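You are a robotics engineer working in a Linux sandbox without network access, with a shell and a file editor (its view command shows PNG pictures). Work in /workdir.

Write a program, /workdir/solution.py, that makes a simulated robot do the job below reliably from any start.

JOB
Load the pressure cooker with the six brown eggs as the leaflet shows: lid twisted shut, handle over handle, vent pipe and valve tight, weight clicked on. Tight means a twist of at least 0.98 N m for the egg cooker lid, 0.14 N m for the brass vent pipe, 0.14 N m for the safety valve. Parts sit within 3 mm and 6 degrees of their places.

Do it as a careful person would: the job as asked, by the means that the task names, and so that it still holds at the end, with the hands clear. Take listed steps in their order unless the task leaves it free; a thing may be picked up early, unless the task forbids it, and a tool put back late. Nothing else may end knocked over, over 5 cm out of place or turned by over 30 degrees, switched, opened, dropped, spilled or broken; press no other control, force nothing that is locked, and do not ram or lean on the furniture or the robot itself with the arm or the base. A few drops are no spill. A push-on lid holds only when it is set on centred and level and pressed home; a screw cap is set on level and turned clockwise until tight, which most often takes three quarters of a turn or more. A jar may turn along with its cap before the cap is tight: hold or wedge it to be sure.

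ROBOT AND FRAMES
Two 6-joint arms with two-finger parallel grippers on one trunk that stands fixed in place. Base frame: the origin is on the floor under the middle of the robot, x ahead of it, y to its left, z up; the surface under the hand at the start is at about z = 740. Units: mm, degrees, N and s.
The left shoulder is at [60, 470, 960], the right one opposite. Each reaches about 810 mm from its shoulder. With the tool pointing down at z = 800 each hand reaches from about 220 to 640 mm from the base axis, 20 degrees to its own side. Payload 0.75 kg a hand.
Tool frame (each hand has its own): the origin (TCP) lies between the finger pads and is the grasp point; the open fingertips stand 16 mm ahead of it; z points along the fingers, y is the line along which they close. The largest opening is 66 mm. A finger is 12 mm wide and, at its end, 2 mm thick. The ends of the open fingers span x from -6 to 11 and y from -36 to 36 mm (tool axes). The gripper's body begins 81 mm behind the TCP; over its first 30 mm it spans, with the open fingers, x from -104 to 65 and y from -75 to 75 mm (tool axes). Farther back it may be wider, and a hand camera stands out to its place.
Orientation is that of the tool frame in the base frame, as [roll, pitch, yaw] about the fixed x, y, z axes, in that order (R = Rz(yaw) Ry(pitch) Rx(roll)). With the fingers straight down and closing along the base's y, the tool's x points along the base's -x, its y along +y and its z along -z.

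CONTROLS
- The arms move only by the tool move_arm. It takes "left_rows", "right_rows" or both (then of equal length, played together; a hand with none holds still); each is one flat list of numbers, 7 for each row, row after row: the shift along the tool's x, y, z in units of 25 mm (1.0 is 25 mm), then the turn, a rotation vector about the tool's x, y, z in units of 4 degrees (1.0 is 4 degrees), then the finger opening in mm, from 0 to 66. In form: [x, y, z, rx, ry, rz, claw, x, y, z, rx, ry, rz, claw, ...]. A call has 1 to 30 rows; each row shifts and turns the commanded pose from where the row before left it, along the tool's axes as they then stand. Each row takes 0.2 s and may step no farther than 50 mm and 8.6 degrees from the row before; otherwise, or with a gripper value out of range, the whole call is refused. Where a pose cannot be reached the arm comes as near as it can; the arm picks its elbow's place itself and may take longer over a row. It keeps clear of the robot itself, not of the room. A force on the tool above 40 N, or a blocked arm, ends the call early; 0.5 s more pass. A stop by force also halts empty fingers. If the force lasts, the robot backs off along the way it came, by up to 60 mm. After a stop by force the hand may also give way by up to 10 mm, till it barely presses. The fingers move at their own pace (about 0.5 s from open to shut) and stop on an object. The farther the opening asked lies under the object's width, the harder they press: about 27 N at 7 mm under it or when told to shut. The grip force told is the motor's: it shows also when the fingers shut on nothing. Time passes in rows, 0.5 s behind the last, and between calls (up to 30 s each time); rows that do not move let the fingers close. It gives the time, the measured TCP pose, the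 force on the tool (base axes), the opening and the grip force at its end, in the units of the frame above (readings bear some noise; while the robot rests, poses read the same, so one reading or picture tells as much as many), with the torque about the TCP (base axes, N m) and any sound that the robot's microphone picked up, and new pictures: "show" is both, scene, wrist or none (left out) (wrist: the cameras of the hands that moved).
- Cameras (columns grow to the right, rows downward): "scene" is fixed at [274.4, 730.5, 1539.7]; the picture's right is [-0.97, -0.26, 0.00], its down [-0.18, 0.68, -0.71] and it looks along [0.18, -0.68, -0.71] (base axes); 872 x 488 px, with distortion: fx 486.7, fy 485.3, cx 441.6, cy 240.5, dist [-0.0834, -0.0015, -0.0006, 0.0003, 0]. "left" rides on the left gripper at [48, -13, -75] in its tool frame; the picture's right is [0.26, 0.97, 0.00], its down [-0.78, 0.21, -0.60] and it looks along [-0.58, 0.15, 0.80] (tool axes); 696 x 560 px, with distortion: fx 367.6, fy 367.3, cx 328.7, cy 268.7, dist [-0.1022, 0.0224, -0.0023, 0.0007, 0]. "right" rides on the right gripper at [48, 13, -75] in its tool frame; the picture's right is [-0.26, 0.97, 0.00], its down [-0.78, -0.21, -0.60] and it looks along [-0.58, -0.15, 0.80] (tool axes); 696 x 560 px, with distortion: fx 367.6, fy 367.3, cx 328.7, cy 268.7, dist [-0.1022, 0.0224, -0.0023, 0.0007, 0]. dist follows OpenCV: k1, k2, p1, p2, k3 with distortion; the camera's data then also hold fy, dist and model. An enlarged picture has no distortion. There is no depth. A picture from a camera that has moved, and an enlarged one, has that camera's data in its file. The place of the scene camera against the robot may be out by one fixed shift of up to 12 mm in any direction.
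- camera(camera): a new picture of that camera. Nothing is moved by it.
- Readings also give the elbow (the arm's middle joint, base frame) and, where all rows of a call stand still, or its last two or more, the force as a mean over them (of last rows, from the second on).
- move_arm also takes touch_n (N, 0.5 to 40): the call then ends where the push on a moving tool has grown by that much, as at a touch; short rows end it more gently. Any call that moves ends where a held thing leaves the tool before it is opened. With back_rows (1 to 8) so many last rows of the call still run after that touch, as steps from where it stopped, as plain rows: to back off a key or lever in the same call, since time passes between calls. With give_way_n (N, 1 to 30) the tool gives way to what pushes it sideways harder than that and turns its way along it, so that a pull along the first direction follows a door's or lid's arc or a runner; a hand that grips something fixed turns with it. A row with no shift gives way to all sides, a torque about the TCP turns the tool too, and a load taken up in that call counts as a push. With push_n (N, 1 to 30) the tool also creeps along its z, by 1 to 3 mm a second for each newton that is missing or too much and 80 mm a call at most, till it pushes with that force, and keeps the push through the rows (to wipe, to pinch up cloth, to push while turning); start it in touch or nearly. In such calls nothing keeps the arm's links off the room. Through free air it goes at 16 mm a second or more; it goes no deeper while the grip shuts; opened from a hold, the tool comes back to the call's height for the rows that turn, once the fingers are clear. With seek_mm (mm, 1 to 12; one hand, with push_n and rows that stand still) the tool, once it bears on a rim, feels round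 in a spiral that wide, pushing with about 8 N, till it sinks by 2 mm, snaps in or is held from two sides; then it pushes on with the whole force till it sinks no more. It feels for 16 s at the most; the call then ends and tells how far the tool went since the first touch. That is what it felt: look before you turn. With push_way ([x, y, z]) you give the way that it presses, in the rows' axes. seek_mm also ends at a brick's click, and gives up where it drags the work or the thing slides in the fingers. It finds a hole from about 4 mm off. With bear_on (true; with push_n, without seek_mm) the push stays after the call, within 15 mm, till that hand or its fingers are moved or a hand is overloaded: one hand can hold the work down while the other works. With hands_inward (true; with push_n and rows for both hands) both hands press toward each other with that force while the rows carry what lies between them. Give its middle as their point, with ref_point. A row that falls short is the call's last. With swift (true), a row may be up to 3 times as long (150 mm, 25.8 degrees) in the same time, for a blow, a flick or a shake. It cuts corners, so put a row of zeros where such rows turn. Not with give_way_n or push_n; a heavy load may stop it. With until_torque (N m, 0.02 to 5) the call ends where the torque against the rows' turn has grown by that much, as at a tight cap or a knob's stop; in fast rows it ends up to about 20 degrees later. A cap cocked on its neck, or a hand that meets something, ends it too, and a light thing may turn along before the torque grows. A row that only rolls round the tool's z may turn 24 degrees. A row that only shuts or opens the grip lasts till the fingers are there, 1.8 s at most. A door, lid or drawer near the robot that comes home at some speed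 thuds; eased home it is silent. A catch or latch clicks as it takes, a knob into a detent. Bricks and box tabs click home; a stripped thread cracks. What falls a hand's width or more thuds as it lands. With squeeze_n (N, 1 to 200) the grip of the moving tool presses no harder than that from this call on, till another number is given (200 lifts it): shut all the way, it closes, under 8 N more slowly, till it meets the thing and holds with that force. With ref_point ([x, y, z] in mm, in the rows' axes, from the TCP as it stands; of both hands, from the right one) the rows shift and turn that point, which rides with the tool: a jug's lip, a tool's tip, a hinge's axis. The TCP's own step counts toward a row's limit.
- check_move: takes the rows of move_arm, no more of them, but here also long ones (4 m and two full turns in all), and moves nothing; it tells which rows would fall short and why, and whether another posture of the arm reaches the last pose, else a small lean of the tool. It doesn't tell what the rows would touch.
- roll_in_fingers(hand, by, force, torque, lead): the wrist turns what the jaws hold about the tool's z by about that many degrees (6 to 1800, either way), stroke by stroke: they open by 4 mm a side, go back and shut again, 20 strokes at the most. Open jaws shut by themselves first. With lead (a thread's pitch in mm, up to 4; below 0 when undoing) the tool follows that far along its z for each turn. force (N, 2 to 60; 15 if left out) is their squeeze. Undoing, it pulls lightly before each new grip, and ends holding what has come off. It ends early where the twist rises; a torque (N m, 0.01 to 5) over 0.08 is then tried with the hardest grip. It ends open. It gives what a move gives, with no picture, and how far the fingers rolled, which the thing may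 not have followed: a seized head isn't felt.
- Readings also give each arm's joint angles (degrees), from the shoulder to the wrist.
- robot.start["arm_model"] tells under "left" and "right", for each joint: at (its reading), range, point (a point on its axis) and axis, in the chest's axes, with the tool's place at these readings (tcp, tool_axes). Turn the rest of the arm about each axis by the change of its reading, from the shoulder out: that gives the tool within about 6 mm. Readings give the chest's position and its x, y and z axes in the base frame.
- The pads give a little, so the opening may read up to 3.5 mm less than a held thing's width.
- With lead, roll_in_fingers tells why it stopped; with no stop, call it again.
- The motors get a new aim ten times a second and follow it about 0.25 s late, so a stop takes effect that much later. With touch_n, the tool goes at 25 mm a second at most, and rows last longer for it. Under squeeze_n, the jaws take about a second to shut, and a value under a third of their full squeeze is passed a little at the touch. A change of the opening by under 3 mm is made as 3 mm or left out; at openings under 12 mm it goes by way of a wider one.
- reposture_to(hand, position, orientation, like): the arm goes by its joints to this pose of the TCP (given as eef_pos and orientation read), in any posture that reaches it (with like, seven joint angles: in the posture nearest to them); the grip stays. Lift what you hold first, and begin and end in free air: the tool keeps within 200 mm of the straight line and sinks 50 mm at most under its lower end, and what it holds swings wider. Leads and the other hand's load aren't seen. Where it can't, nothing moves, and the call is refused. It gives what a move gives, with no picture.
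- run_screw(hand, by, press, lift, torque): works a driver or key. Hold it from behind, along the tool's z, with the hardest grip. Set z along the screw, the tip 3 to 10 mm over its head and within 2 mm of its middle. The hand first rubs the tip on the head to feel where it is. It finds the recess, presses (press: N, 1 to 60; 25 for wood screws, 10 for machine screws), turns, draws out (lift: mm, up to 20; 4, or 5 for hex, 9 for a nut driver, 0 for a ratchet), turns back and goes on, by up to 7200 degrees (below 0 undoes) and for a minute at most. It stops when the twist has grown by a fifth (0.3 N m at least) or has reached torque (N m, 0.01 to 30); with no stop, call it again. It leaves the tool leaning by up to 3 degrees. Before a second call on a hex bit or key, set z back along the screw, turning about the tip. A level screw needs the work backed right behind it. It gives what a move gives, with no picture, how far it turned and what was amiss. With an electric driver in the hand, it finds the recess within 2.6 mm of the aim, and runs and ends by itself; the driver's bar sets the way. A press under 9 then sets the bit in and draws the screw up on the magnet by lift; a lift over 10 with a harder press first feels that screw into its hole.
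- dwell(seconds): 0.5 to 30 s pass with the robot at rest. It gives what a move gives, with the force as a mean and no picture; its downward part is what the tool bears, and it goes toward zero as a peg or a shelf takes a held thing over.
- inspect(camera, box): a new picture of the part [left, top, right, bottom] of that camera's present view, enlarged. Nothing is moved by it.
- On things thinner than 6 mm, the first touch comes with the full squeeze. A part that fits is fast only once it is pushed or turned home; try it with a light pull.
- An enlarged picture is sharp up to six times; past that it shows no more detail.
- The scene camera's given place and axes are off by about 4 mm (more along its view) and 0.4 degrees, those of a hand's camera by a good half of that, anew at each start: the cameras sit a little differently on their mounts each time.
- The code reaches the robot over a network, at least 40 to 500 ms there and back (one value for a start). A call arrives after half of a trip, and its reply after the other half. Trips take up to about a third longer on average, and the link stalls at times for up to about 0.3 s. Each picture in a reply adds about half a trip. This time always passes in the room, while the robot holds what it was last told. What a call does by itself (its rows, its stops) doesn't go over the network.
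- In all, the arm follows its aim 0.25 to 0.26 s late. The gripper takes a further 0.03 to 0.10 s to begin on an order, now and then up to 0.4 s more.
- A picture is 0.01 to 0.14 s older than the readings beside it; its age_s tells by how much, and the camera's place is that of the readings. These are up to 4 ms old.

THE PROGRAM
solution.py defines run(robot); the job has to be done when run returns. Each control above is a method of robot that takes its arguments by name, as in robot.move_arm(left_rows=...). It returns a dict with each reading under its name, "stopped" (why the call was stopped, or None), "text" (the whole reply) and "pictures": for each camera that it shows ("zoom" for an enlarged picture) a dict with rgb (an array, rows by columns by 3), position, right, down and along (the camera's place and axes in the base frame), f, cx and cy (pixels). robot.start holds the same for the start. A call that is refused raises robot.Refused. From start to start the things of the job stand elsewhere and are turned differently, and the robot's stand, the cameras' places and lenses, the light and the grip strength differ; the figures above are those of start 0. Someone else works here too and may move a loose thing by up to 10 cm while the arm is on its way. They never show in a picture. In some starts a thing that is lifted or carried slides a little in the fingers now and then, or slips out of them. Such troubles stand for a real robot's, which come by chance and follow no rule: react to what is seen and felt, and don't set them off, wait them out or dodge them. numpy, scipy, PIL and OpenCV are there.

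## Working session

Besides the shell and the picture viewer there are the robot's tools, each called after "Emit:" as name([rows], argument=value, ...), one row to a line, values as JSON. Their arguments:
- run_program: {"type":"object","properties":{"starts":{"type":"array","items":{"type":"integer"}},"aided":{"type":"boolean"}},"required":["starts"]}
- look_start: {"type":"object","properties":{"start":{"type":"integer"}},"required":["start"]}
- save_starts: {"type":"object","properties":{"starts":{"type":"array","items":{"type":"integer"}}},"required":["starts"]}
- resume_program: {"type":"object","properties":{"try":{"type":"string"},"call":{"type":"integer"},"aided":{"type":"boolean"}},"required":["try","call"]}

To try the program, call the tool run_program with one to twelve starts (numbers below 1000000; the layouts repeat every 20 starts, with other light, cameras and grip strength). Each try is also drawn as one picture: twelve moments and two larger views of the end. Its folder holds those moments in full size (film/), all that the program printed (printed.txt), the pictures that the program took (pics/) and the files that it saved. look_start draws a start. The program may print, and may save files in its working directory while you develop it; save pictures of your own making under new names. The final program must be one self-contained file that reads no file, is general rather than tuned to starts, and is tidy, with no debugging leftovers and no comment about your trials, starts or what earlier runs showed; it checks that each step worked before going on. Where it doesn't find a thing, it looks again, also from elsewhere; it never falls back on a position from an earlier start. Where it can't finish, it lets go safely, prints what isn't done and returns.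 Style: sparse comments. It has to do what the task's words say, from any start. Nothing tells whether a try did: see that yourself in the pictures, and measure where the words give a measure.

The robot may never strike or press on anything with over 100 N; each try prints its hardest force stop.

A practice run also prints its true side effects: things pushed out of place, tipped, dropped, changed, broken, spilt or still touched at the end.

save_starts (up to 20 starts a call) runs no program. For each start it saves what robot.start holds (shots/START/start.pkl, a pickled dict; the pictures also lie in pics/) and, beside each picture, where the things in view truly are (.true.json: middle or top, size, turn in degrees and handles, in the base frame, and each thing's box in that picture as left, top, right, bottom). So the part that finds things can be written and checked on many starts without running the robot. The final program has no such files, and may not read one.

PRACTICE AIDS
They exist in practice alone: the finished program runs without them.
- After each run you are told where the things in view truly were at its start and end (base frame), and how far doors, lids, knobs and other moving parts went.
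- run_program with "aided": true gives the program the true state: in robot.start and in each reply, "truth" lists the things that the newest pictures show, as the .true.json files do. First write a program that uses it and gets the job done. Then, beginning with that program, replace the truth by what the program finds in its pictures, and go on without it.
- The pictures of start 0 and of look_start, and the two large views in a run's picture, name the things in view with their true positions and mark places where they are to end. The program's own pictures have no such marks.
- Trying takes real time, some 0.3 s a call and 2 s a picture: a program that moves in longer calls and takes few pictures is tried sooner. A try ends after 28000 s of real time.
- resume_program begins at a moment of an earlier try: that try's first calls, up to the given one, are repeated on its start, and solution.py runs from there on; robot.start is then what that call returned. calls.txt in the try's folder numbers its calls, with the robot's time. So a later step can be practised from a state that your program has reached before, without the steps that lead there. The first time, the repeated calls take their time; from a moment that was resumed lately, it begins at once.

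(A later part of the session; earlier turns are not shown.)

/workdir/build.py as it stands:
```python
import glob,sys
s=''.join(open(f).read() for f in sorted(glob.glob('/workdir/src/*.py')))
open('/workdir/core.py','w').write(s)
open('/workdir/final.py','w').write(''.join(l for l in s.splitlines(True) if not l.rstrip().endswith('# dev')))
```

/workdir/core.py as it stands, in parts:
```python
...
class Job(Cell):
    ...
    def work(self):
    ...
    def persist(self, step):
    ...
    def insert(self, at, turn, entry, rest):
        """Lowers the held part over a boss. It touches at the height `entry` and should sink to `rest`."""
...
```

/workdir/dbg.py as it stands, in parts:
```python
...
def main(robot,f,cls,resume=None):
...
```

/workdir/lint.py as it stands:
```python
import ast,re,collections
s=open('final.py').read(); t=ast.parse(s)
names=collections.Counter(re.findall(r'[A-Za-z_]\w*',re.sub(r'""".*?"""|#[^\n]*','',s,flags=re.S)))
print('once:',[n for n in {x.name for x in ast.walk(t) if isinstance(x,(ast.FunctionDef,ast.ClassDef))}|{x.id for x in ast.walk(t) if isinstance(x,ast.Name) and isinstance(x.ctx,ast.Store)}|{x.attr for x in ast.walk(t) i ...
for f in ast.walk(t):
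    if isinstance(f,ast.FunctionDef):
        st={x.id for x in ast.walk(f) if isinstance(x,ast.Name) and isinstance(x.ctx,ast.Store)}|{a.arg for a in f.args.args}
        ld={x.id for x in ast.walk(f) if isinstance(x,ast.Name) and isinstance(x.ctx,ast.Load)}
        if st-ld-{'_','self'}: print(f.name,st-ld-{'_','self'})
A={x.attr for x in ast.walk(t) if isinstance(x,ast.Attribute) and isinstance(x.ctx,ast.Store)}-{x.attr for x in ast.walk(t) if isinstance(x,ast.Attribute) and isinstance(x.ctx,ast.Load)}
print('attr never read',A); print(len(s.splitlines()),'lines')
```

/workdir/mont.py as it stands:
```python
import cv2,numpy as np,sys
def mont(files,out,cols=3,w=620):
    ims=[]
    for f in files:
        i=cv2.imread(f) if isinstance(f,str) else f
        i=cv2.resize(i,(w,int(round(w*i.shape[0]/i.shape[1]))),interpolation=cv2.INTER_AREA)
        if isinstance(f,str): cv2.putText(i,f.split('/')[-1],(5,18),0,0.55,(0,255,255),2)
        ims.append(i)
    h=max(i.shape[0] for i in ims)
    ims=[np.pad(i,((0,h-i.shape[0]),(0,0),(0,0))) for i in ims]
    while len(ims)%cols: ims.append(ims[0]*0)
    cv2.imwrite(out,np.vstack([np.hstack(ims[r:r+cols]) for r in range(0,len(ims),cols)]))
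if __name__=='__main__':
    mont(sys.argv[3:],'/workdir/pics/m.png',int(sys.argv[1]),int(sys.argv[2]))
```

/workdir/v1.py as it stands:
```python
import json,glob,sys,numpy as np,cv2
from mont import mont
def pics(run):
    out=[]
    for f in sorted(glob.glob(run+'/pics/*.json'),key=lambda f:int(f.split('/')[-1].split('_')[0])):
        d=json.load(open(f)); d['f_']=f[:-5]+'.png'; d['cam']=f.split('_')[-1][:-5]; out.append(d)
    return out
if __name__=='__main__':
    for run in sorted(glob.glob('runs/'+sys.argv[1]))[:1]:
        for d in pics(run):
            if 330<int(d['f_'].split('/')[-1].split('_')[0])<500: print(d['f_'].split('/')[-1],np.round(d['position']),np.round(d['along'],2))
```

```bash
cd /workdir; cut -c1-230 runs/070_start77/log.txt | sed -n 4,70p
```

```text
   NOTE found: rack est [ 529.8 -214.3  800.4] yaw 329.6 tilt 43.1 [ 32.5 -21.8] | true [ 562. -234.  718.] yaw 261 tilt 43 z [718.0, 950.0] 
   [4] r n9 at [ 255.6 -398.7 1061.4] lag [ 4.3 -1.6 -1.5 -0.7  0.3  0.1] F [2.9 1.6 3.3] M [0.06, -0.05, 0.06] gap 66.0
   [5] r n12 at [ 581.9 -250.3  939.9] lag [-0.9  1.6  8.6  0.4 -0.5 -0.3] F [-13.1  -6.7  -1.7] M [0.05, -0.04, 0.07] gap 66.0
  look 18 [6] right at [ 581.9 -250.3  939.9]
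     rack 0.94/1/107 [ 529.9 -214.1  800.5] 29.7 t43.0; egg 0.82/1/28; egg 0.73/0/27
   [7] r n2 at [ 581.2 -246.8  901.9] lag [-0.2 -1.5  7.2  0.5 -0.7 -0.1] F [10.7  4.6  1.5] M [-0.07, 0.04, 0.01] gap 37.0
  look 19 [8] right at [ 581.2 -246.8  901.9]
     rack 0.89/1/151 [ 529.8 -214.1  800.9] 29.6 t43.0
   [9] r n2 at [ 579.  -247.7  889.6] lag [ 2.1 -0.6  4.7  0.4 -0.8  0.1] F [15.1  6.1 -0.1] M [-0.01, 0.08, 0.07] gap 37.0 supp -2.8
   [10] r n1 at [ 581.1 -246.9  886.2] lag [ 0.  -1.4  0.6  0.1 -0.1  0.1] F [15.4  6.7 -0.9] M [-0.03, 0.1, 0.02] gap 37.0 supp -3.6
   [11] r n2 at [ 580.4 -248.3  878.7] lag [ 0.7  0.1  0.5  0.1 -0.   0.1] F [13.9  6.8 -0.6] M [-0.05, 0.04, -0.1] gap 37.0 supp -3.1
   [12] r n2 at [ 580.7 -249.5  868.8] lag [ 0.4  1.3  2.9  0.1 -0.4 -0. ] F [-2.2 -0.8  1.7] M [0.01, 0.08, -0.07] gap 37.0 supp -0.2
   [13] r n2 at [ 581.5 -249.3  863.8] lag [-0.4  1.1  0.3 -0.   0.1 -0.2] F [2.9 1.4 2.2] M [-0.01, 0.09, 0.02] gap 37.0 supp 0.3
   [14] r fingers 0 {'squeeze_n': 200} gap 20.2 force 33.0 at [ 581.4 -249.2  863.2]
   [15] r fingers 0 {} gap 20.2 force 32.6 at [ 581.4 -249.2  863.2]
   NOTE gripped: rack est [ 529.8 -214.1  800.9] yaw 329.6 tilt 43.0 [ 32.5 -21.7] | true [ 561. -235.  719.] yaw 261 tilt 43 z [719.0, 950.0] 
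   [17] r n8 at [ 581.5 -249.7  932.8] lag [-0.   0.5  2.   0.3 -0.4 -0.1] F [-1.1 -0.8 -5.4] M [-0.04, -0.12, -0.13] gap 18.0
  look 20 [18] right at [ 581.5 -249.7  932.8]
     NO rack 0.15/10/166 [69.  -0.1 54.9] 56.7 t43.8
  look 21 [19] right at [ 581.5 -249.7  932.8]
     NO rack 0.12/4/165 [67.7 -0.8 57. ] 58.1 t46.3
Again: the rack does not sit well in the hand
   [20] r n7 at [ 575.4 -252.1  993.8] lag [-1.2 -0.7 -3.3 -0.3  0.4 -0.1] F [-14.   -6.5  -5.5] M [0.02, -0.11, -0.04] gap 18.0
   [21] r n20 at [ 562.2 -272.   988.8] lag [ 3.9  3.1  1.6  0.3 -0.4  0.6] F [ 9.6  1.4 -1.6] M [-0.04, 0.08, 0.04] gap 18.0
   [22] r n6 at [ 564.1 -269.6  893.9] lag [ 1.9  0.6  1.1  0.2  0.1 -0. ] F [1.8 0.3 2.3] M [0.02, 0.08, 0.03] gap 18.0
  look 22 [23] right at [ 564.1 -269.6  893.9]
     NO rack 0.16/4/176 [67.5 -0.2 57.9] 1.0 t46.1; lid 0.62/0/28 [541.1 272.3 752.1] 215.5; pot 0.86/0/104 [ 438.6 -113.   752. ] 226.8
   [24] r n5 at [ 566.1 -267.6  869.6] lag [-0.2 -1.5 -1.7 -0.  -0.1  0.2] F [-0.1 -0.6  1.7] M [-0.02, 0.01, 0.03] gap 18.0
  look 23 [25] right at [ 566.1 -267.6  869.6]
     NO rack 0.11/4/163 [65.6  0.2 55.9] 0.9 t47.0; pot 0.84/0/68 [ 438.7 -112.9  752. ] 226.8
   NOTE over home: rack est [ 563.9 -270.2  781.6] yaw 60.0 tilt 0.0 [ 0. -0.] | true [ 572. -271.  754.] yaw 357 tilt 14 z [754.0, 897.0] 
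   [27] r n2 at [ 565.9 -268.1  864.5] lag [ 0.  -1.  -0.4  0.2  0.1 -0. ] F [-0.7  0.   1.4] M [0.07, 0.0, 0.09] gap 18.0 supp -0.4
   [28] r n2 at [ 565.6 -269.1  858.1] lag [ 0.4  0.1  0.5  0.1 -0.   0.1] F [1.4 1.4 2.1] M [-0.04, 0.07, 0.02] gap 18.0 supp 0.1
   [29] r n2 at [ 566.1 -269.1  854.8] lag [-0.1  0.1 -1.9 -0.2  0.2  0.1] F [1.2 0.5 2.8] M [-0.01, 0.01, 0.04] gap 18.0 supp 0.6
   [30] r n1 at [ 565.1 -269.6  850.7] lag [ 0.9  0.6  1.2  0.1 -0.1 -0.1] F [-7.1 -1.7  2.5] M [0.01, 0.07, -0.01] gap 18.0
   [31] r n1 at [ 566.  -269.5  851.4] lag [-0.   0.5  0.5  0.1 -0.1 -0. ] F [-7.1 -0.9 -0.9] M [-0.09, -0.01, 0.09] gap 18.0
   [32] r n1 at [ 568.  -268.8  849.5] lag [-2.  -0.3 -1.  -0.4  0.3  0.2] F [0.4 0.1 2.8] M [0.02, 0.16, 0.02] gap 17.8 supp 0.6
   [33] r n2 at [ 566.5 -268.9  844.3] lag [-0.5 -0.2  1.3  0.1  0.1 -0.1] F [-0.9 -0.8  2.5] M [-0.01, 0.03, 0.05] gap 17.8 supp 0.3
   [34] r n1 at [ 565.9 -268.5  842.1] lag [ 0.  -0.6  0.6  0.1 -0.1 -0.1] F [-1.7 -1.8  2.1] M [-0.09, 0.1, -0.05] gap 17.8 supp -0.1
   [35] r n1 at [ 566.5 -268.3  841.7] lag [-0.5 -0.8 -1.9 -0.1  0.   0. ] F [-2.3 -0.2  3.3] M [-0.06, 0.06, 0.07] gap 17.8 supp 1.1
   [36] r n2 at [ 567.5 -268.2  841.5] lag [-1.5 -0.9 -4.6 -0.3  0.3  0.2] F [-3.3 -0.7  6.7] M [-0.16, 0.16, -0.08] gap 17.8 supp 4.5
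   NOTE home [1.9 1.4 1.5]: rack est [ 565.7 -270.1  753.4] yaw 60.0 tilt 0.4 [-0.3 -0.3] | true [ 569. -279.  752.] yaw 357 tilt 0 z [752.0, 842.0] 
   [39] r fingers 36 {} gap 35.9 force 0.0 at [ 567.8 -267.9  841.9]
   [40] r n8 at [ 569.1 -267.8  903.4] lag [-1.3  0.1 -1.6 -0.1 -0.2  0.2] F [-0.2 -0.6 -5.1] M [-0.01, -0.07, -0.07] gap 35.9
   [41] r n5 at [ 570.5 -269.9  980.5] lag [-1.3  2.2 -0.4 -0.4  0.1  0.3] F [-0.4  0.1 -4.3] M [0.03, -0.09, -0.03] gap 65.8
   [42] r n14 at [ 259.2 -400.2 1066.6] lag [ 1.   0.5 -6.7 -0.8  1.3 -0.6] F [4.3 0.2 2.8] M [0.06, -0.03, 0.09] gap 65.8
   [44] l fingers 66 {} gap 66.0 force 0.1 at [ 258.   402.3 1057.3]
   [45] r n10 at [ 518.8 -286.9 1002.8] lag [ 0.4 -1.5  7.2  0.5 -0.3  0.1] F [-10.6  -4.3  -3.6] M [-0.03, -0.08, -0.07] gap 65.8
  look 24 [46] right at [ 518.8 -286.9 1002.8]
     pot 0.89/1/84 [ 438.7 -113.   751.9] 226.8; S:rack 0.97/0/207 [ 562.6 -274.8  751.9] 56.7 axis [-0.0, -0.0, 1.0] merits [0.97, 0.97, 0.97]
   NOTE found: rack est [ 562.6 -274.8  751.9] yaw 56.7 tilt 0.1 [-0.1 -0. ] | true [ 569. -278.  752.] yaw 357 tilt 0 z [752.0, 842.0] 
   [48] r n10 at [ 260.4 -398.5 1062. ] lag [-0.4 -1.5 -2.2 -0.5 -0.   0.1] F [4.8 1.8 2.3] M [0.0, -0.06, 0.07] gap 65.8
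   [49] r n12 at [ 564.3 -276.4  919.2] lag [ 1.1  2.7  3.6  0.3 -0.3  0. ] F [-11.9  -3.6  -2.2] M [0.1, -0.03, -0.07] gap 65.8
  look 25 [50] right at [ 564.3 -276.4  919.2]
     pot 0.80/1/70 [ 438.7 -112.9  751.9] 226.8; rack 0.96/0/212 [ 562.7 -275.   752. ] 56.7
   [51] r n3 at [ 565.  -271.8  883.1] lag [ 0.5 -2.2  0.   0.2 -0.4 -0.4] F [1.1 0.8 3.7] M [-0.08, 0.06, 0.08] gap 36.7
  look 26 [52] right at [ 565.  -271.8  883.1]
     pot 0.80/1/43 [ 438.7 -112.8  751.9] 226.8; rack 0.94/1/212 [ 563.  -275.   752.1] 56.7
   [53] r n2 at [ 566.1 -275.2  874.2] lag [-0.3  1.3  1.4 -0.  -0.3  0.2] F [1.9 1.  2.3] M [-0.04, 0.05, -0.03] gap 36.7 supp 0.1
   [54] r n2 at [ 565.7 -273.9  867.2] lag [ 0.1 -0.   0.9 -0.1 -0.4  0.2] F [ 0.8 -0.5  2. ] M [0.01, 0.12, 0.05] gap 36.7 supp -0.1
   [55] r n2 at [ 566.3 -274.   861.1] lag [-0.5  0.1 -0.5  0.1  0.1  0. ] F [1.  0.6 3. ] M [0.06, 0.09, -0.02] gap 36.7 supp 0.8
   [56] r n2 at [ 565.8 -273.3  851.7] lag [-0.  -0.6  1.4  0.1  0.1 -0.1] F [1.3 0.1 3.2] M [-0.09, 0.05, -0.06] gap 36.7 supp 1.0
   [57] r n2 at [ 564.4 -273.7  845.7] lag [ 1.4 -0.3 -0.1  0.   0.1 -0.1] F [1.5 0.5 1.9] M [-0.08, 0.05, -0.05] gap 36.7 supp -0.3
   [58] r n2 at [ 566.  -272.7  840. ] lag [-0.2 -1.2 -1.9 -0.2  0.1 -0.1] F [-11.3  -3.8  -0.1] M [-0.06, 0.06, -0.03] gap 36.7 supp -2.3
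   [59] r fingers 0 {'squeeze_n': 200} gap 20.9 force 32.6 at [ 566.5 -272.4  839.9]
   [60] r fingers 0 {} gap 20.9 force 33.0 at [ 566.9 -272.3  840.1]
   NOTE gripped: rack est [ 563.  -275.   752.1] yaw 56.7 tilt 0.1 [-0.1  0. ] | true [ 569. -277.  752.] yaw 357 tilt 0 z [752.0, 842.0] 
```

Emit:
resume_program(try="066_start64", call=71, aided=true)

```text
start 64: the program ran to its end; ended at 274 s after 155 calls; force stops 0; side effects: none; picture: runs/071_start64/film.png
truly, at the start (base frame, mm): egg rack middle [570.0, -275.0, 797.0], turned -90.0 degrees; brown egg middle [433.0, -270.0, 785.0], turned -90.0 degrees; brown egg middle [433.0, -335.0, 785.0], turned -90.0 degrees; brown egg middle [433.0, -400.0, 785.0], turned -90.0 degrees; brown egg middle [371.0, -270.0, 785.0], turned -90.0 degrees; brown egg middle [371.0, -335.0, 785.0], turned -90.0 degrees; brown egg middle [371.0, -400.0, 785.0], turned -90.0 degrees; egg cooker lid middle [502.0, 237.0, 779.0], turned -55.0 degrees; brass vent pipe middle [380.0, 370.0, 777.0], turned -90.0 degrees; safety valve middle [380.0, 305.0, 768.0], turned -90.0 degrees; whistle weight middle [380.0, 240.0, 770.0], turned -90.0 degrees; egg cooker pot middle [508.0, -51.0, 802.0], turned -50.0 degrees; cooker parts board middle [500.0, -20.0, 754.0], turned -90.0 degrees
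truly, at the end (base frame, mm): egg rack middle [446.0, -115.0, 801.0], turned 15.0 degrees; brown egg middle [431.0, -171.0, 791.0], turned 41.0 degrees; brown egg middle [433.0, -335.0, 785.0], turned -90.0 degrees; brown egg middle [433.0, -400.0, 785.0], turned -90.0 degrees; brown egg middle [371.0, -270.0, 785.0], turned -90.0 degrees; brown egg middle [371.0, -335.0, 785.0], turned -90.0 degrees; brown egg middle [371.0, -400.0, 785.0], turned -90.0 degrees; egg cooker lid middle [502.0, 237.0, 779.0], turned -55.0 degrees; brass vent pipe middle [380.0, 370.0, 777.0], turned -90.0 degrees; safety valve middle [380.0, 305.0, 768.0], turned -90.0 degrees; whistle weight middle [380.0, 240.0, 770.0], turned -90.0 degrees; egg cooker pot middle [413.0, -149.0, 802.0], turned -45.0 degrees
[19] Again: the rack has to be set down and gripped anew
step 2 done at t=216/216 attempt 1
step 3 done at t=264/264 attempt 0
calls 155 looks 39 cpu 15 wall 176
```

Emit:
resume_program(try="066_start69", call=71, aided=true)

```text
start 69: the program ran to its end; ended at 374 s after 153 calls; force stops 0; side effects: none; picture: runs/072_start69/film.png
truly, at the start (base frame, mm): egg rack middle [570.0, -275.0, 797.0], turned -90.0 degrees; brown egg middle [433.0, -270.0, 785.0], turned -90.0 degrees; brown egg middle [433.0, -335.0, 785.0], turned -90.0 degrees; brown egg middle [433.0, -400.0, 785.0], turned -90.0 degrees; brown egg middle [371.0, -270.0, 785.0], turned -90.0 degrees; brown egg middle [371.0, -335.0, 785.0], turned -90.0 degrees; brown egg middle [371.0, -400.0, 785.0], turned -90.0 degrees; egg cooker lid middle [502.0, 236.0, 779.0], turned -55.0 degrees; brass vent pipe middle [380.0, 370.0, 777.0], turned -90.0 degrees; safety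 valve middle [380.0, 305.0, 768.0], turned -90.0 degrees; whistle weight middle [380.0, 240.0, 770.0], turned -90.0 degrees; egg cooker pot middle [508.0, -51.0, 802.0], turned -50.0 degrees; cooker parts board middle [500.0, -20.0, 754.0], turned -90.0 degrees
truly, at the end (base frame, mm): egg rack middle [450.0, -113.0, 801.0], turned -104.0 degrees; brown egg middle [436.0, -169.0, 791.0], turned 41.0 degrees; brown egg middle [433.0, -335.0, 785.0], turned -90.0 degrees; brown egg middle [433.0, -400.0, 785.0], turned -90.0 degrees; brown egg middle [371.0, -270.0, 785.0], turned -90.0 degrees; brown egg middle [371.0, -335.0, 785.0], turned -90.0 degrees; brown egg middle [371.0, -400.0, 785.0], turned -90.0 degrees; egg cooker lid middle [502.0, 236.0, 779.0], turned -55.0 degrees; brass vent pipe middle [380.0, 370.0, 777.0], turned -90.0 degrees; safety valve middle [380.0, 305.0, 768.0], turned -90.0 degrees; egg cooker pot middle [416.0, -148.0, 802.0], turned -44.0 degrees
[22] Again: the rack does not sit well in the hand
step 2 done at t=296/296 attempt 1
step 3 done at t=359/359 attempt 0
calls 153 looks 41 cpu 19 wall 247
```

```bash
cd /workdir; rm -rf src_ctx14; cp -r src src_ctx14; grep -n "DROP\|Again\|look 10[5-7]" runs/064_start66/log.txt | cut -c1-200; sed -n 676,682p runs/064_start66/calls.txt; cat > solution.py <<'E'
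import sys; sys.path.insert(0,'/workdir')
from dbg import *
def f(c):
    c.persist(c.retrieve); c.work()
def run(robot):
    main(robot,f,Job,'/workdir/runs/064_start66/look106.pkl')
E
```

```text
756:  look 105 [668] left at [425.9  91.2 985.8]
758:[670] DROP weight 11 at [424.9, 96.8, 977.5] [([425.0, 91.0, 911.0], 0)]
761:Again: the weight slipped out
767:  look 106 [679] left at [ 391.9  122.6 1004.6]
770:  look 107 [680] zoom {'camera': 'left', 'box': [222, 0, 695, 380]}
676 815.9 s move_arm
677 818.9 s move_arm
678 821.5 s move_arm
679 821.5 s camera
680 822.2 s inspect
681 823.1 s inspect
682 824.0 s inspect
```

Emit:
resume_program(try="064_start66", call=679, aided=true)

```text
start 66: the program ran to its end; ended at 897 s after 74 calls; force stops 0; side effects: none; picture: runs/073_start66/film.png
truly, at the start (base frame, mm): egg rack middle [570.0, -275.0, 797.0], turned -90.0 degrees; brown egg middle [433.0, -270.0, 785.0], turned -90.0 degrees; brown egg middle [433.0, -335.0, 785.0], turned -90.0 degrees; brown egg middle [433.0, -400.0, 785.0], turned -90.0 degrees; brown egg middle [371.0, -270.0, 785.0], turned -90.0 degrees; brown egg middle [371.0, -335.0, 785.0], turned -90.0 degrees; brown egg middle [371.0, -400.0, 785.0], turned -90.0 degrees; egg cooker lid middle [502.0, 237.0, 779.0], turned -55.0 degrees; brass vent pipe middle [380.0, 370.0, 777.0], turned -90.0 degrees; safety valve middle [380.0, 305.0, 768.0], turned -90.0 degrees; whistle weight middle [380.0, 240.0, 770.0], turned -90.0 degrees; egg cooker pot middle [508.0, -51.0, 802.0], turned -50.0 degrees; cooker parts board middle [500.0, -20.0, 754.0], turned -90.0 degrees
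truly, at the end (base frame, mm): egg cooker lid middle [419.0, 33.0, 869.0], turned -7.0 degrees; brass vent pipe middle [426.0, 91.0, 893.0], turned -13.0 degrees; safety valve middle [432.0, 149.0, 884.0], turned -5.0 degrees; whistle weight middle [426.0, 91.0, 910.0], turned -20.0 degrees
step 14 done at t=889/889 attempt 0
calls 74 looks 121 cpu 9 wall 77
```

```bash
cd /workdir; python3 build.py; cp final.py solution.py; python3 lint.py; awk 'length>120' final.py; grep -n "dev\|open(\|truth\|pickle\|print(" final.py; echo; grep -n "#" final.py | grep -v -- "-----"; python3 -c "import solution"; md5sum solution.py; cat v2.py
```

```text
once: ['run']
edges {'eye'}
attr never read set()
1973 lines
478:    def add(self, deviations):
481:        self.reset(slot, deviations)
484:    def reset(self, slot, deviations, keep=0.0):
488:        self.loosen(slot, np.sqrt(1 - keep ** 2) * np.array(deviations, float))
490:    def loosen(self, slot, deviations):
491:        self.cover[slot, slot] += np.diag(np.array(deviations, float) ** 2)
1472:            print(f'Stopped: {trouble}. Not done: ' + ', '.join(name for name, _ in steps))
1476:        print('Not done: taking the hands clear')
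1486:                print(f'Again: {mishap}')
1507:            print(f'Not right: {fault}')

215:# Origins lie on each part's axis: at the foot, but at the egg's middle and under
216:# the collars of pipe and valve. Handles point along x.
241:# One finger, with y counted outwards from the opening: its outline as the hand's
242:# camera sees it, and the pieces that block the view.
1084:    # x, y (towards the arm's own side), z, yaw and lean of the hand; the first four are always taken
5daa3cf37caf450c9278893ed683c119  solution.py
import sys,glob,cv2,numpy as np
from v1 import pics
from mont import mont
A,B,C=[],[],[]
def lab(d,run):
    i=cv2.imread(d['f_']); cv2.putText(i,run.split('_')[-1]+' '+d['f_'].split('/')[-1],(8,30),0,1.0,(0,255,255),2); return i
for run in sorted(glob.glob('runs/'+sys.argv[1])):
    p=pics(run); cams=''.join(d['cam'][0] for d in p)
    k=cams.index('l',cams.index('r'*20))
    A.append(lab(p[k-4],run)); C.append(lab(p[k-3],run))
    B.append(lab(p[cams.rindex('r')],run))
mont(A,'pics/vA.png',4,480); mont(B,'pics/vB.png',4,480); mont(C,'pics/vC.png',4,480)
```

Emit:
run_program(starts=[90,91,92,93,94,95,96,97,98,99,100,101])

```text
start 90: the program ran to its end; ended at 837 s after 629 calls; force stops 0; side effects: none; picture: runs/074_start90/film.png
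truly, at the start (base frame, mm): egg rack middle [570.0, -275.0, 797.0], turned -90.0 degrees; brown egg middle [433.0, -270.0, 785.0], turned -90.0 degrees; brown egg middle [433.0, -335.0, 785.0], turned -90.0 degrees; brown egg middle [433.0, -400.0, 785.0], turned -90.0 degrees; brown egg middle [371.0, -270.0, 785.0], turned -90.0 degrees; brown egg middle [371.0, -335.0, 785.0], turned -90.0 degrees; brown egg middle [371.0, -400.0, 785.0], turned -90.0 degrees; egg cooker lid middle [502.0, 236.0, 779.0], turned -55.0 degrees; brass vent pipe middle [380.0, 370.0, 777.0], turned -90.0 degrees; safety valve middle [380.0, 305.0, 768.0], turned -90.0 degrees; whistle weight middle [380.0, 240.0, 770.0], turned -90.0 degrees; egg cooker pot middle [508.0, -51.0, 802.0], turned -50.0 degrees; cooker parts board middle [500.0, -20.0, 754.0], turned -90.0 degrees
truly, at the end (base frame, mm): egg cooker lid middle [418.0, 35.0, 869.0], turned -8.0 degrees; safety valve middle [435.0, 150.0, 884.0], turned -3.0 degrees; whistle weight middle [426.0, 93.0, 910.0], turned -65.0 degrees

start 91: the program ran to its end; ended at 916 s after 615 calls; force stops 0; side effects: none; picture: runs/074_start91/film.png
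truly, at the start (base frame, mm): egg rack middle [570.0, -275.0, 797.0], turned -90.0 degrees; brown egg middle [433.0, -270.0, 785.0], turned -90.0 degrees; brown egg middle [433.0, -335.0, 785.0], turned -90.0 degrees; brown egg middle [433.0, -400.0, 785.0], turned -90.0 degrees; brown egg middle [371.0, -270.0, 785.0], turned -90.0 degrees; brown egg middle [371.0, -335.0, 785.0], turned -90.0 degrees; brown egg middle [371.0, -400.0, 785.0], turned -90.0 degrees; egg cooker lid middle [502.0, 237.0, 779.0], turned -55.0 degrees; brass vent pipe middle [380.0, 370.0, 777.0], turned -90.0 degrees; safety valve middle [380.0, 305.0, 768.0], turned -90.0 degrees; whistle weight middle [380.0, 240.0, 770.0], turned -90.0 degrees; egg cooker pot middle [508.0, -51.0, 802.0], turned -50.0 degrees; cooker parts board middle [500.0, -20.0, 754.0], turned -90.0 degrees
truly, at the end (base frame, mm): egg cooker lid middle [421.0, 28.0, 869.0], turned -8.0 degrees; safety valve middle [437.0, 144.0, 884.0], turned -4.0 degrees; whistle weight middle [429.0, 86.0, 910.0], turned -68.0 degrees

start 92: the program ran to its end; ended at 973 s after 607 calls; force stops 0; side effects: none; picture: runs/074_start92/film.png
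truly, at the start (base frame, mm): egg rack middle [570.0, -275.0, 797.0], turned -90.0 degrees; brown egg middle [433.0, -270.0, 785.0], turned -90.0 degrees; brown egg middle [433.0, -335.0, 785.0], turned -90.0 degrees; brown egg middle [433.0, -400.0, 785.0], turned -90.0 degrees; brown egg middle [371.0, -270.0, 785.0], turned -90.0 degrees; brown egg middle [371.0, -335.0, 785.0], turned -90.0 degrees; brown egg middle [371.0, -400.0, 785.0], turned -90.0 degrees; egg cooker lid middle [502.0, 236.0, 779.0], turned -55.0 degrees; brass vent pipe middle [380.0, 370.0, 777.0], turned -90.0 degrees; safety valve middle [380.0, 305.0, 768.0], turned -90.0 degrees; whistle weight middle [380.0, 240.0, 770.0], turned -90.0 degrees; egg cooker pot middle [508.0, -51.0, 802.0], turned -50.0 degrees; cooker parts board middle [500.0, -20.0, 754.0], turned -90.0 degrees
truly, at the end (base frame, mm): egg cooker lid middle [426.0, 33.0, 869.0], turned -7.0 degrees; brass vent pipe middle [433.0, 91.0, 893.0], turned -7.0 degrees; safety valve middle [441.0, 148.0, 884.0], turned -6.0 degrees; whistle weight middle [433.0, 91.0, 910.0], turned -74.0 degrees

start 93: the program ran to its end; ended at 1038 s after 625 calls; force stops 0; side effects: none; picture: runs/074_start93/film.png
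truly, at the start (base frame, mm): egg rack middle [570.0, -275.0, 797.0], turned -90.0 degrees; brown egg middle [433.0, -270.0, 785.0], turned -90.0 degrees; brown egg middle [433.0, -335.0, 785.0], turned -90.0 degrees; brown egg middle [433.0, -400.0, 785.0], turned -90.0 degrees; brown egg middle [371.0, -270.0, 785.0], turned -90.0 degrees; brown egg middle [371.0, -335.0, 785.0], turned -90.0 degrees; brown egg middle [371.0, -400.0, 785.0], turned -90.0 degrees; egg cooker lid middle [502.0, 237.0, 779.0], turned -55.0 degrees; brass vent pipe middle [380.0, 370.0, 777.0], turned -90.0 degrees; safety valve middle [380.0, 305.0, 768.0], turned -90.0 degrees; whistle weight middle [380.0, 240.0, 770.0], turned -90.0 degrees; egg cooker pot middle [508.0, -51.0, 802.0], turned -50.0 degrees; cooker parts board middle [500.0, -20.0, 754.0], turned -90.0 degrees
truly, at the end (base frame, mm): egg cooker lid middle [426.0, 25.0, 869.0], turned -8.0 degrees; brass vent pipe middle [434.0, 83.0, 893.0], turned 1.0 degrees; safety valve middle [442.0, 141.0, 884.0], turned -7.0 degrees; whistle weight middle [434.0, 83.0, 910.0], turned -67.0 degrees

start 94: the program ran to its end; ended at 919 s after 643 calls; force stops 0; side effects: none; picture: runs/074_start94/film.png
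truly, at the start (base frame, mm): egg rack middle [570.0, -275.0, 797.0], turned -90.0 degrees; brown egg middle [433.0, -270.0, 785.0], turned -90.0 degrees; brown egg middle [433.0, -335.0, 785.0], turned -90.0 degrees; brown egg middle [433.0, -400.0, 785.0], turned -90.0 degrees; brown egg middle [371.0, -270.0, 785.0], turned -90.0 degrees; brown egg middle [371.0, -335.0, 785.0], turned -90.0 degrees; brown egg middle [371.0, -400.0, 785.0], turned -90.0 degrees; egg cooker lid middle [502.0, 236.0, 779.0], turned -55.0 degrees; brass vent pipe middle [380.0, 370.0, 777.0], turned -90.0 degrees; safety valve middle [380.0, 305.0, 768.0], turned -90.0 degrees; whistle weight middle [380.0, 240.0, 770.0], turned -90.0 degrees; egg cooker pot middle [508.0, -51.0, 802.0], turned -50.0 degrees; cooker parts board middle [500.0, -20.0, 754.0], turned -90.0 degrees
truly, at the end (base frame, mm): egg cooker lid middle [418.0, 26.0, 869.0], turned -8.0 degrees; brass vent pipe middle [427.0, 84.0, 893.0], turned -8.0 degrees; safety valve middle [435.0, 141.0, 884.0], turned -5.0 degrees; whistle weight middle [427.0, 84.0, 910.0], turned -68.0 degrees

start 95: the program ran to its end; ended at 921 s after 624 calls; force stops 0; side effects: none; picture: runs/074_start95/film.png
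truly, at the start (base frame, mm): egg rack middle [570.0, -275.0, 797.0], turned -90.0 degrees; brown egg middle [433.0, -270.0, 785.0], turned -90.0 degrees; brown egg middle [433.0, -335.0, 785.0], turned -90.0 degrees; brown egg middle [433.0, -400.0, 785.0], turned -90.0 degrees; brown egg middle [371.0, -270.0, 785.0], turned -90.0 degrees; brown egg middle [371.0, -335.0, 785.0], turned -90.0 degrees; brown egg middle [371.0, -400.0, 785.0], turned -90.0 degrees; egg cooker lid middle [502.0, 236.0, 779.0], turned -55.0 degrees; brass vent pipe middle [380.0, 370.0, 777.0], turned -90.0 degrees; safety valve middle [380.0, 305.0, 768.0], turned -90.0 degrees; whistle weight middle [380.0, 240.0, 770.0], turned -90.0 degrees; egg cooker pot middle [508.0, -51.0, 802.0], turned -50.0 degrees; cooker parts board middle [500.0, -20.0, 754.0], turned -90.0 degrees
truly, at the end (base frame, mm): egg cooker lid middle [428.0, 32.0, 869.0], turned -9.0 degrees; safety valve middle [446.0, 148.0, 884.0], turned -7.0 degrees; whistle weight middle [437.0, 90.0, 910.0], turned -75.0 degrees

start 96: the program ran to its end; ended at 891 s after 629 calls; force stops 0; side effects: none; picture: runs/074_start96/film.png
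truly, at the start (base frame, mm): egg rack middle [570.0, -275.0, 797.0], turned -90.0 degrees; brown egg middle [433.0, -270.0, 785.0], turned -90.0 degrees; brown egg middle [433.0, -335.0, 785.0], turned -90.0 degrees; brown egg middle [433.0, -400.0, 785.0], turned -90.0 degrees; brown egg middle [371.0, -270.0, 785.0], turned -90.0 degrees; brown egg middle [371.0, -335.0, 785.0], turned -90.0 degrees; brown egg middle [371.0, -400.0, 785.0], turned -90.0 degrees; egg cooker lid middle [502.0, 236.0, 779.0], turned -55.0 degrees; brass vent pipe middle [380.0, 370.0, 777.0], turned -90.0 degrees; safety valve middle [380.0, 305.0, 768.0], turned -90.0 degrees; whistle weight middle [380.0, 240.0, 770.0], turned -90.0 degrees; egg cooker pot middle [508.0, -51.0, 802.0], turned -50.0 degrees; cooker parts board middle [500.0, -20.0, 754.0], turned -90.0 degrees
truly, at the end (base frame, mm): egg cooker lid middle [430.0, 13.0, 869.0], turned -9.0 degrees; brass vent pipe middle [439.0, 71.0, 893.0], turned -12.0 degrees; safety valve middle [449.0, 128.0, 884.0], turned -5.0 degrees; whistle weight middle [439.0, 71.0, 910.0], turned 159.0 degrees

start 97: the program ran to its end; ended at 886 s after 624 calls; force stops 0; side effects: none; picture: runs/074_start97/film.png
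truly, at the start (base frame, mm): egg rack middle [570.0, -275.0, 797.0], turned -90.0 degrees; brown egg middle [433.0, -270.0, 785.0], turned -90.0 degrees; brown egg middle [433.0, -335.0, 785.0], turned -90.0 degrees; brown egg middle [433.0, -400.0, 785.0], turned -90.0 degrees; brown egg middle [371.0, -270.0, 785.0], turned -90.0 degrees; brown egg middle [371.0, -335.0, 785.0], turned -90.0 degrees; brown egg middle [371.0, -400.0, 785.0], turned -90.0 degrees; egg cooker lid middle [502.0, 236.0, 779.0], turned -55.0 degrees; brass vent pipe middle [380.0, 370.0, 777.0], turned -90.0 degrees; safety valve middle [380.0, 305.0, 768.0], turned -90.0 degrees; whistle weight middle [380.0, 240.0, 770.0], turned -90.0 degrees; egg cooker pot middle [508.0, -51.0, 802.0], turned -50.0 degrees; cooker parts board middle [500.0, -20.0, 754.0], turned -90.0 degrees
truly, at the end (base frame, mm): egg cooker lid middle [423.0, 22.0, 869.0], turned -9.0 degrees; brass vent pipe middle [432.0, 80.0, 893.0], turned -30.0 degrees; safety valve middle [441.0, 137.0, 884.0], turned -2.0 degrees; whistle weight middle [432.0, 80.0, 910.0], turned -75.0 degrees

start 98: the program ran to its end; ended at 911 s after 605 calls; force stops 0; side effects: none; picture: runs/074_start98/film.png
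truly, at the start (base frame, mm): egg rack middle [570.0, -275.0, 797.0], turned -90.0 degrees; brown egg middle [433.0, -270.0, 785.0], turned -90.0 degrees; brown egg middle [433.0, -335.0, 785.0], turned -90.0 degrees; brown egg middle [433.0, -400.0, 785.0], turned -90.0 degrees; brown egg middle [371.0, -270.0, 785.0], turned -90.0 degrees; brown egg middle [371.0, -335.0, 785.0], turned -90.0 degrees; brown egg middle [371.0, -400.0, 785.0], turned -90.0 degrees; egg cooker lid middle [502.0, 236.0, 779.0], turned -55.0 degrees; brass vent pipe middle [380.0, 370.0, 777.0], turned -90.0 degrees; safety valve middle [380.0, 305.0, 768.0], turned -90.0 degrees; whistle weight middle [380.0, 240.0, 770.0], turned -90.0 degrees; egg cooker pot middle [508.0, -51.0, 802.0], turned -50.0 degrees; cooker parts board middle [500.0, -20.0, 754.0], turned -90.0 degrees
truly, at the end (base frame, mm): egg cooker lid middle [423.0, 20.0, 869.0], turned -8.0 degrees; brass vent pipe middle [432.0, 78.0, 893.0], turned -9.0 degrees; safety valve middle [440.0, 136.0, 884.0], turned -2.0 degrees; whistle weight middle [432.0, 78.0, 910.0], turned -155.0 degrees

start 99: the program ran to its end; ended at 873 s after 619 calls; force stops 0; side effects: none; picture: runs/074_start99/film.png
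truly, at the start (base frame, mm): egg rack middle [570.0, -275.0, 797.0], turned -90.0 degrees; brown egg middle [433.0, -270.0, 785.0], turned -90.0 degrees; brown egg middle [433.0, -335.0, 785.0], turned -90.0 degrees; brown egg middle [433.0, -400.0, 785.0], turned -90.0 degrees; brown egg middle [371.0, -270.0, 785.0], turned -90.0 degrees; brown egg middle [371.0, -335.0, 785.0], turned -90.0 degrees; brown egg middle [371.0, -400.0, 785.0], turned -90.0 degrees; egg cooker lid middle [502.0, 236.0, 779.0], turned -55.0 degrees; brass vent pipe middle [380.0, 370.0, 777.0], turned -90.0 degrees; safety valve middle [380.0, 305.0, 768.0], turned -90.0 degrees; whistle weight middle [380.0, 240.0, 770.0], turned -90.0 degrees; egg cooker pot middle [508.0, -51.0, 802.0], turned -50.0 degrees; cooker parts board middle [500.0, -20.0, 754.0], turned -90.0 degrees
truly, at the end (base frame, mm): egg cooker lid middle [416.0, 31.0, 869.0], turned -17.0 degrees; brass vent pipe middle [432.0, 87.0, 893.0], turned -16.0 degrees; safety valve middle [449.0, 143.0, 884.0], turned -16.0 degrees; whistle weight middle [432.0, 87.0, 910.0], turned -69.0 degrees

start 100: the program ran to its end; ended at 930 s after 611 calls; force stops 0; side effects: none; picture: runs/074_start100/film.png
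truly, at the start (base frame, mm): egg rack middle [570.0, -275.0, 797.0], turned -90.0 degrees; brown egg middle [433.0, -270.0, 785.0], turned -90.0 degrees; brown egg middle [433.0, -335.0, 785.0], turned -90.0 degrees; brown egg middle [433.0, -400.0, 785.0], turned -90.0 degrees; brown egg middle [371.0, -270.0, 785.0], turned -90.0 degrees; brown egg middle [371.0, -335.0, 785.0], turned -90.0 degrees; brown egg middle [371.0, -400.0, 785.0], turned -90.0 degrees; egg cooker lid middle [502.0, 236.0, 779.0], turned -55.0 degrees; brass vent pipe middle [380.0, 370.0, 777.0], turned -90.0 degrees; safety valve middle [380.0, 305.0, 768.0], turned -90.0 degrees; whistle weight middle [380.0, 240.0, 770.0], turned -90.0 degrees; egg cooker pot middle [508.0, -51.0, 802.0], turned -50.0 degrees; cooker parts board middle [500.0, -20.0, 754.0], turned -90.0 degrees
truly, at the end (base frame, mm): egg cooker lid middle [412.0, 29.0, 869.0], turned -8.0 degrees; brass vent pipe middle [421.0, 87.0, 893.0], turned -16.0 degrees; safety valve middle [429.0, 145.0, 884.0], turned -4.0 degrees; whistle weight middle [421.0, 87.0, 910.0], turned -66.0 degrees

start 101: the program ran to its end; ended at 816 s after 616 calls; force stops 0; side effects: none; picture: runs/074_start101/film.png
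truly, at the start (base frame, mm): egg rack middle [570.0, -275.0, 797.0], turned -90.0 degrees; brown egg middle [433.0, -270.0, 785.0], turned -90.0 degrees; brown egg middle [433.0, -335.0, 785.0], turned -90.0 degrees; brown egg middle [433.0, -400.0, 785.0], turned -90.0 degrees; brown egg middle [371.0, -270.0, 785.0], turned -90.0 degrees; brown egg middle [371.0, -335.0, 785.0], turned -90.0 degrees; brown egg middle [371.0, -400.0, 785.0], turned -90.0 degrees; egg cooker lid middle [502.0, 237.0, 779.0], turned -55.0 degrees; brass vent pipe middle [380.0, 370.0, 777.0], turned -90.0 degrees; safety valve middle [380.0, 305.0, 768.0], turned -90.0 degrees; whistle weight middle [380.0, 240.0, 770.0], turned -90.0 degrees; egg cooker pot middle [508.0, -51.0, 802.0], turned -50.0 degrees; cooker parts board middle [500.0, -20.0, 754.0], turned -90.0 degrees
truly, at the end (base frame, mm): egg cooker lid middle [422.0, 24.0, 869.0], turned -11.0 degrees; safety valve middle [444.0, 138.0, 884.0], turned -10.0 degrees; whistle weight middle [433.0, 81.0, 910.0], turned -77.0 degrees
```

```bash
cd /workdir; cp final.py fallback074.py; wc -c runs/074_*/printed.txt; python3 v2.py '074_*'
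```

```text
0 runs/074_start100/printed.txt
0 runs/074_start101/printed.txt
0 runs/074_start90/printed.txt
0 runs/074_start91/printed.txt
0 runs/074_start92/printed.txt
0 runs/074_start93/printed.txt
0 runs/074_start94/printed.txt
0 runs/074_start95/printed.txt
0 runs/074_start96/printed.txt
0 runs/074_start97/printed.txt
0 runs/074_start98/printed.txt
0 runs/074_start99/printed.txt
0 total
```

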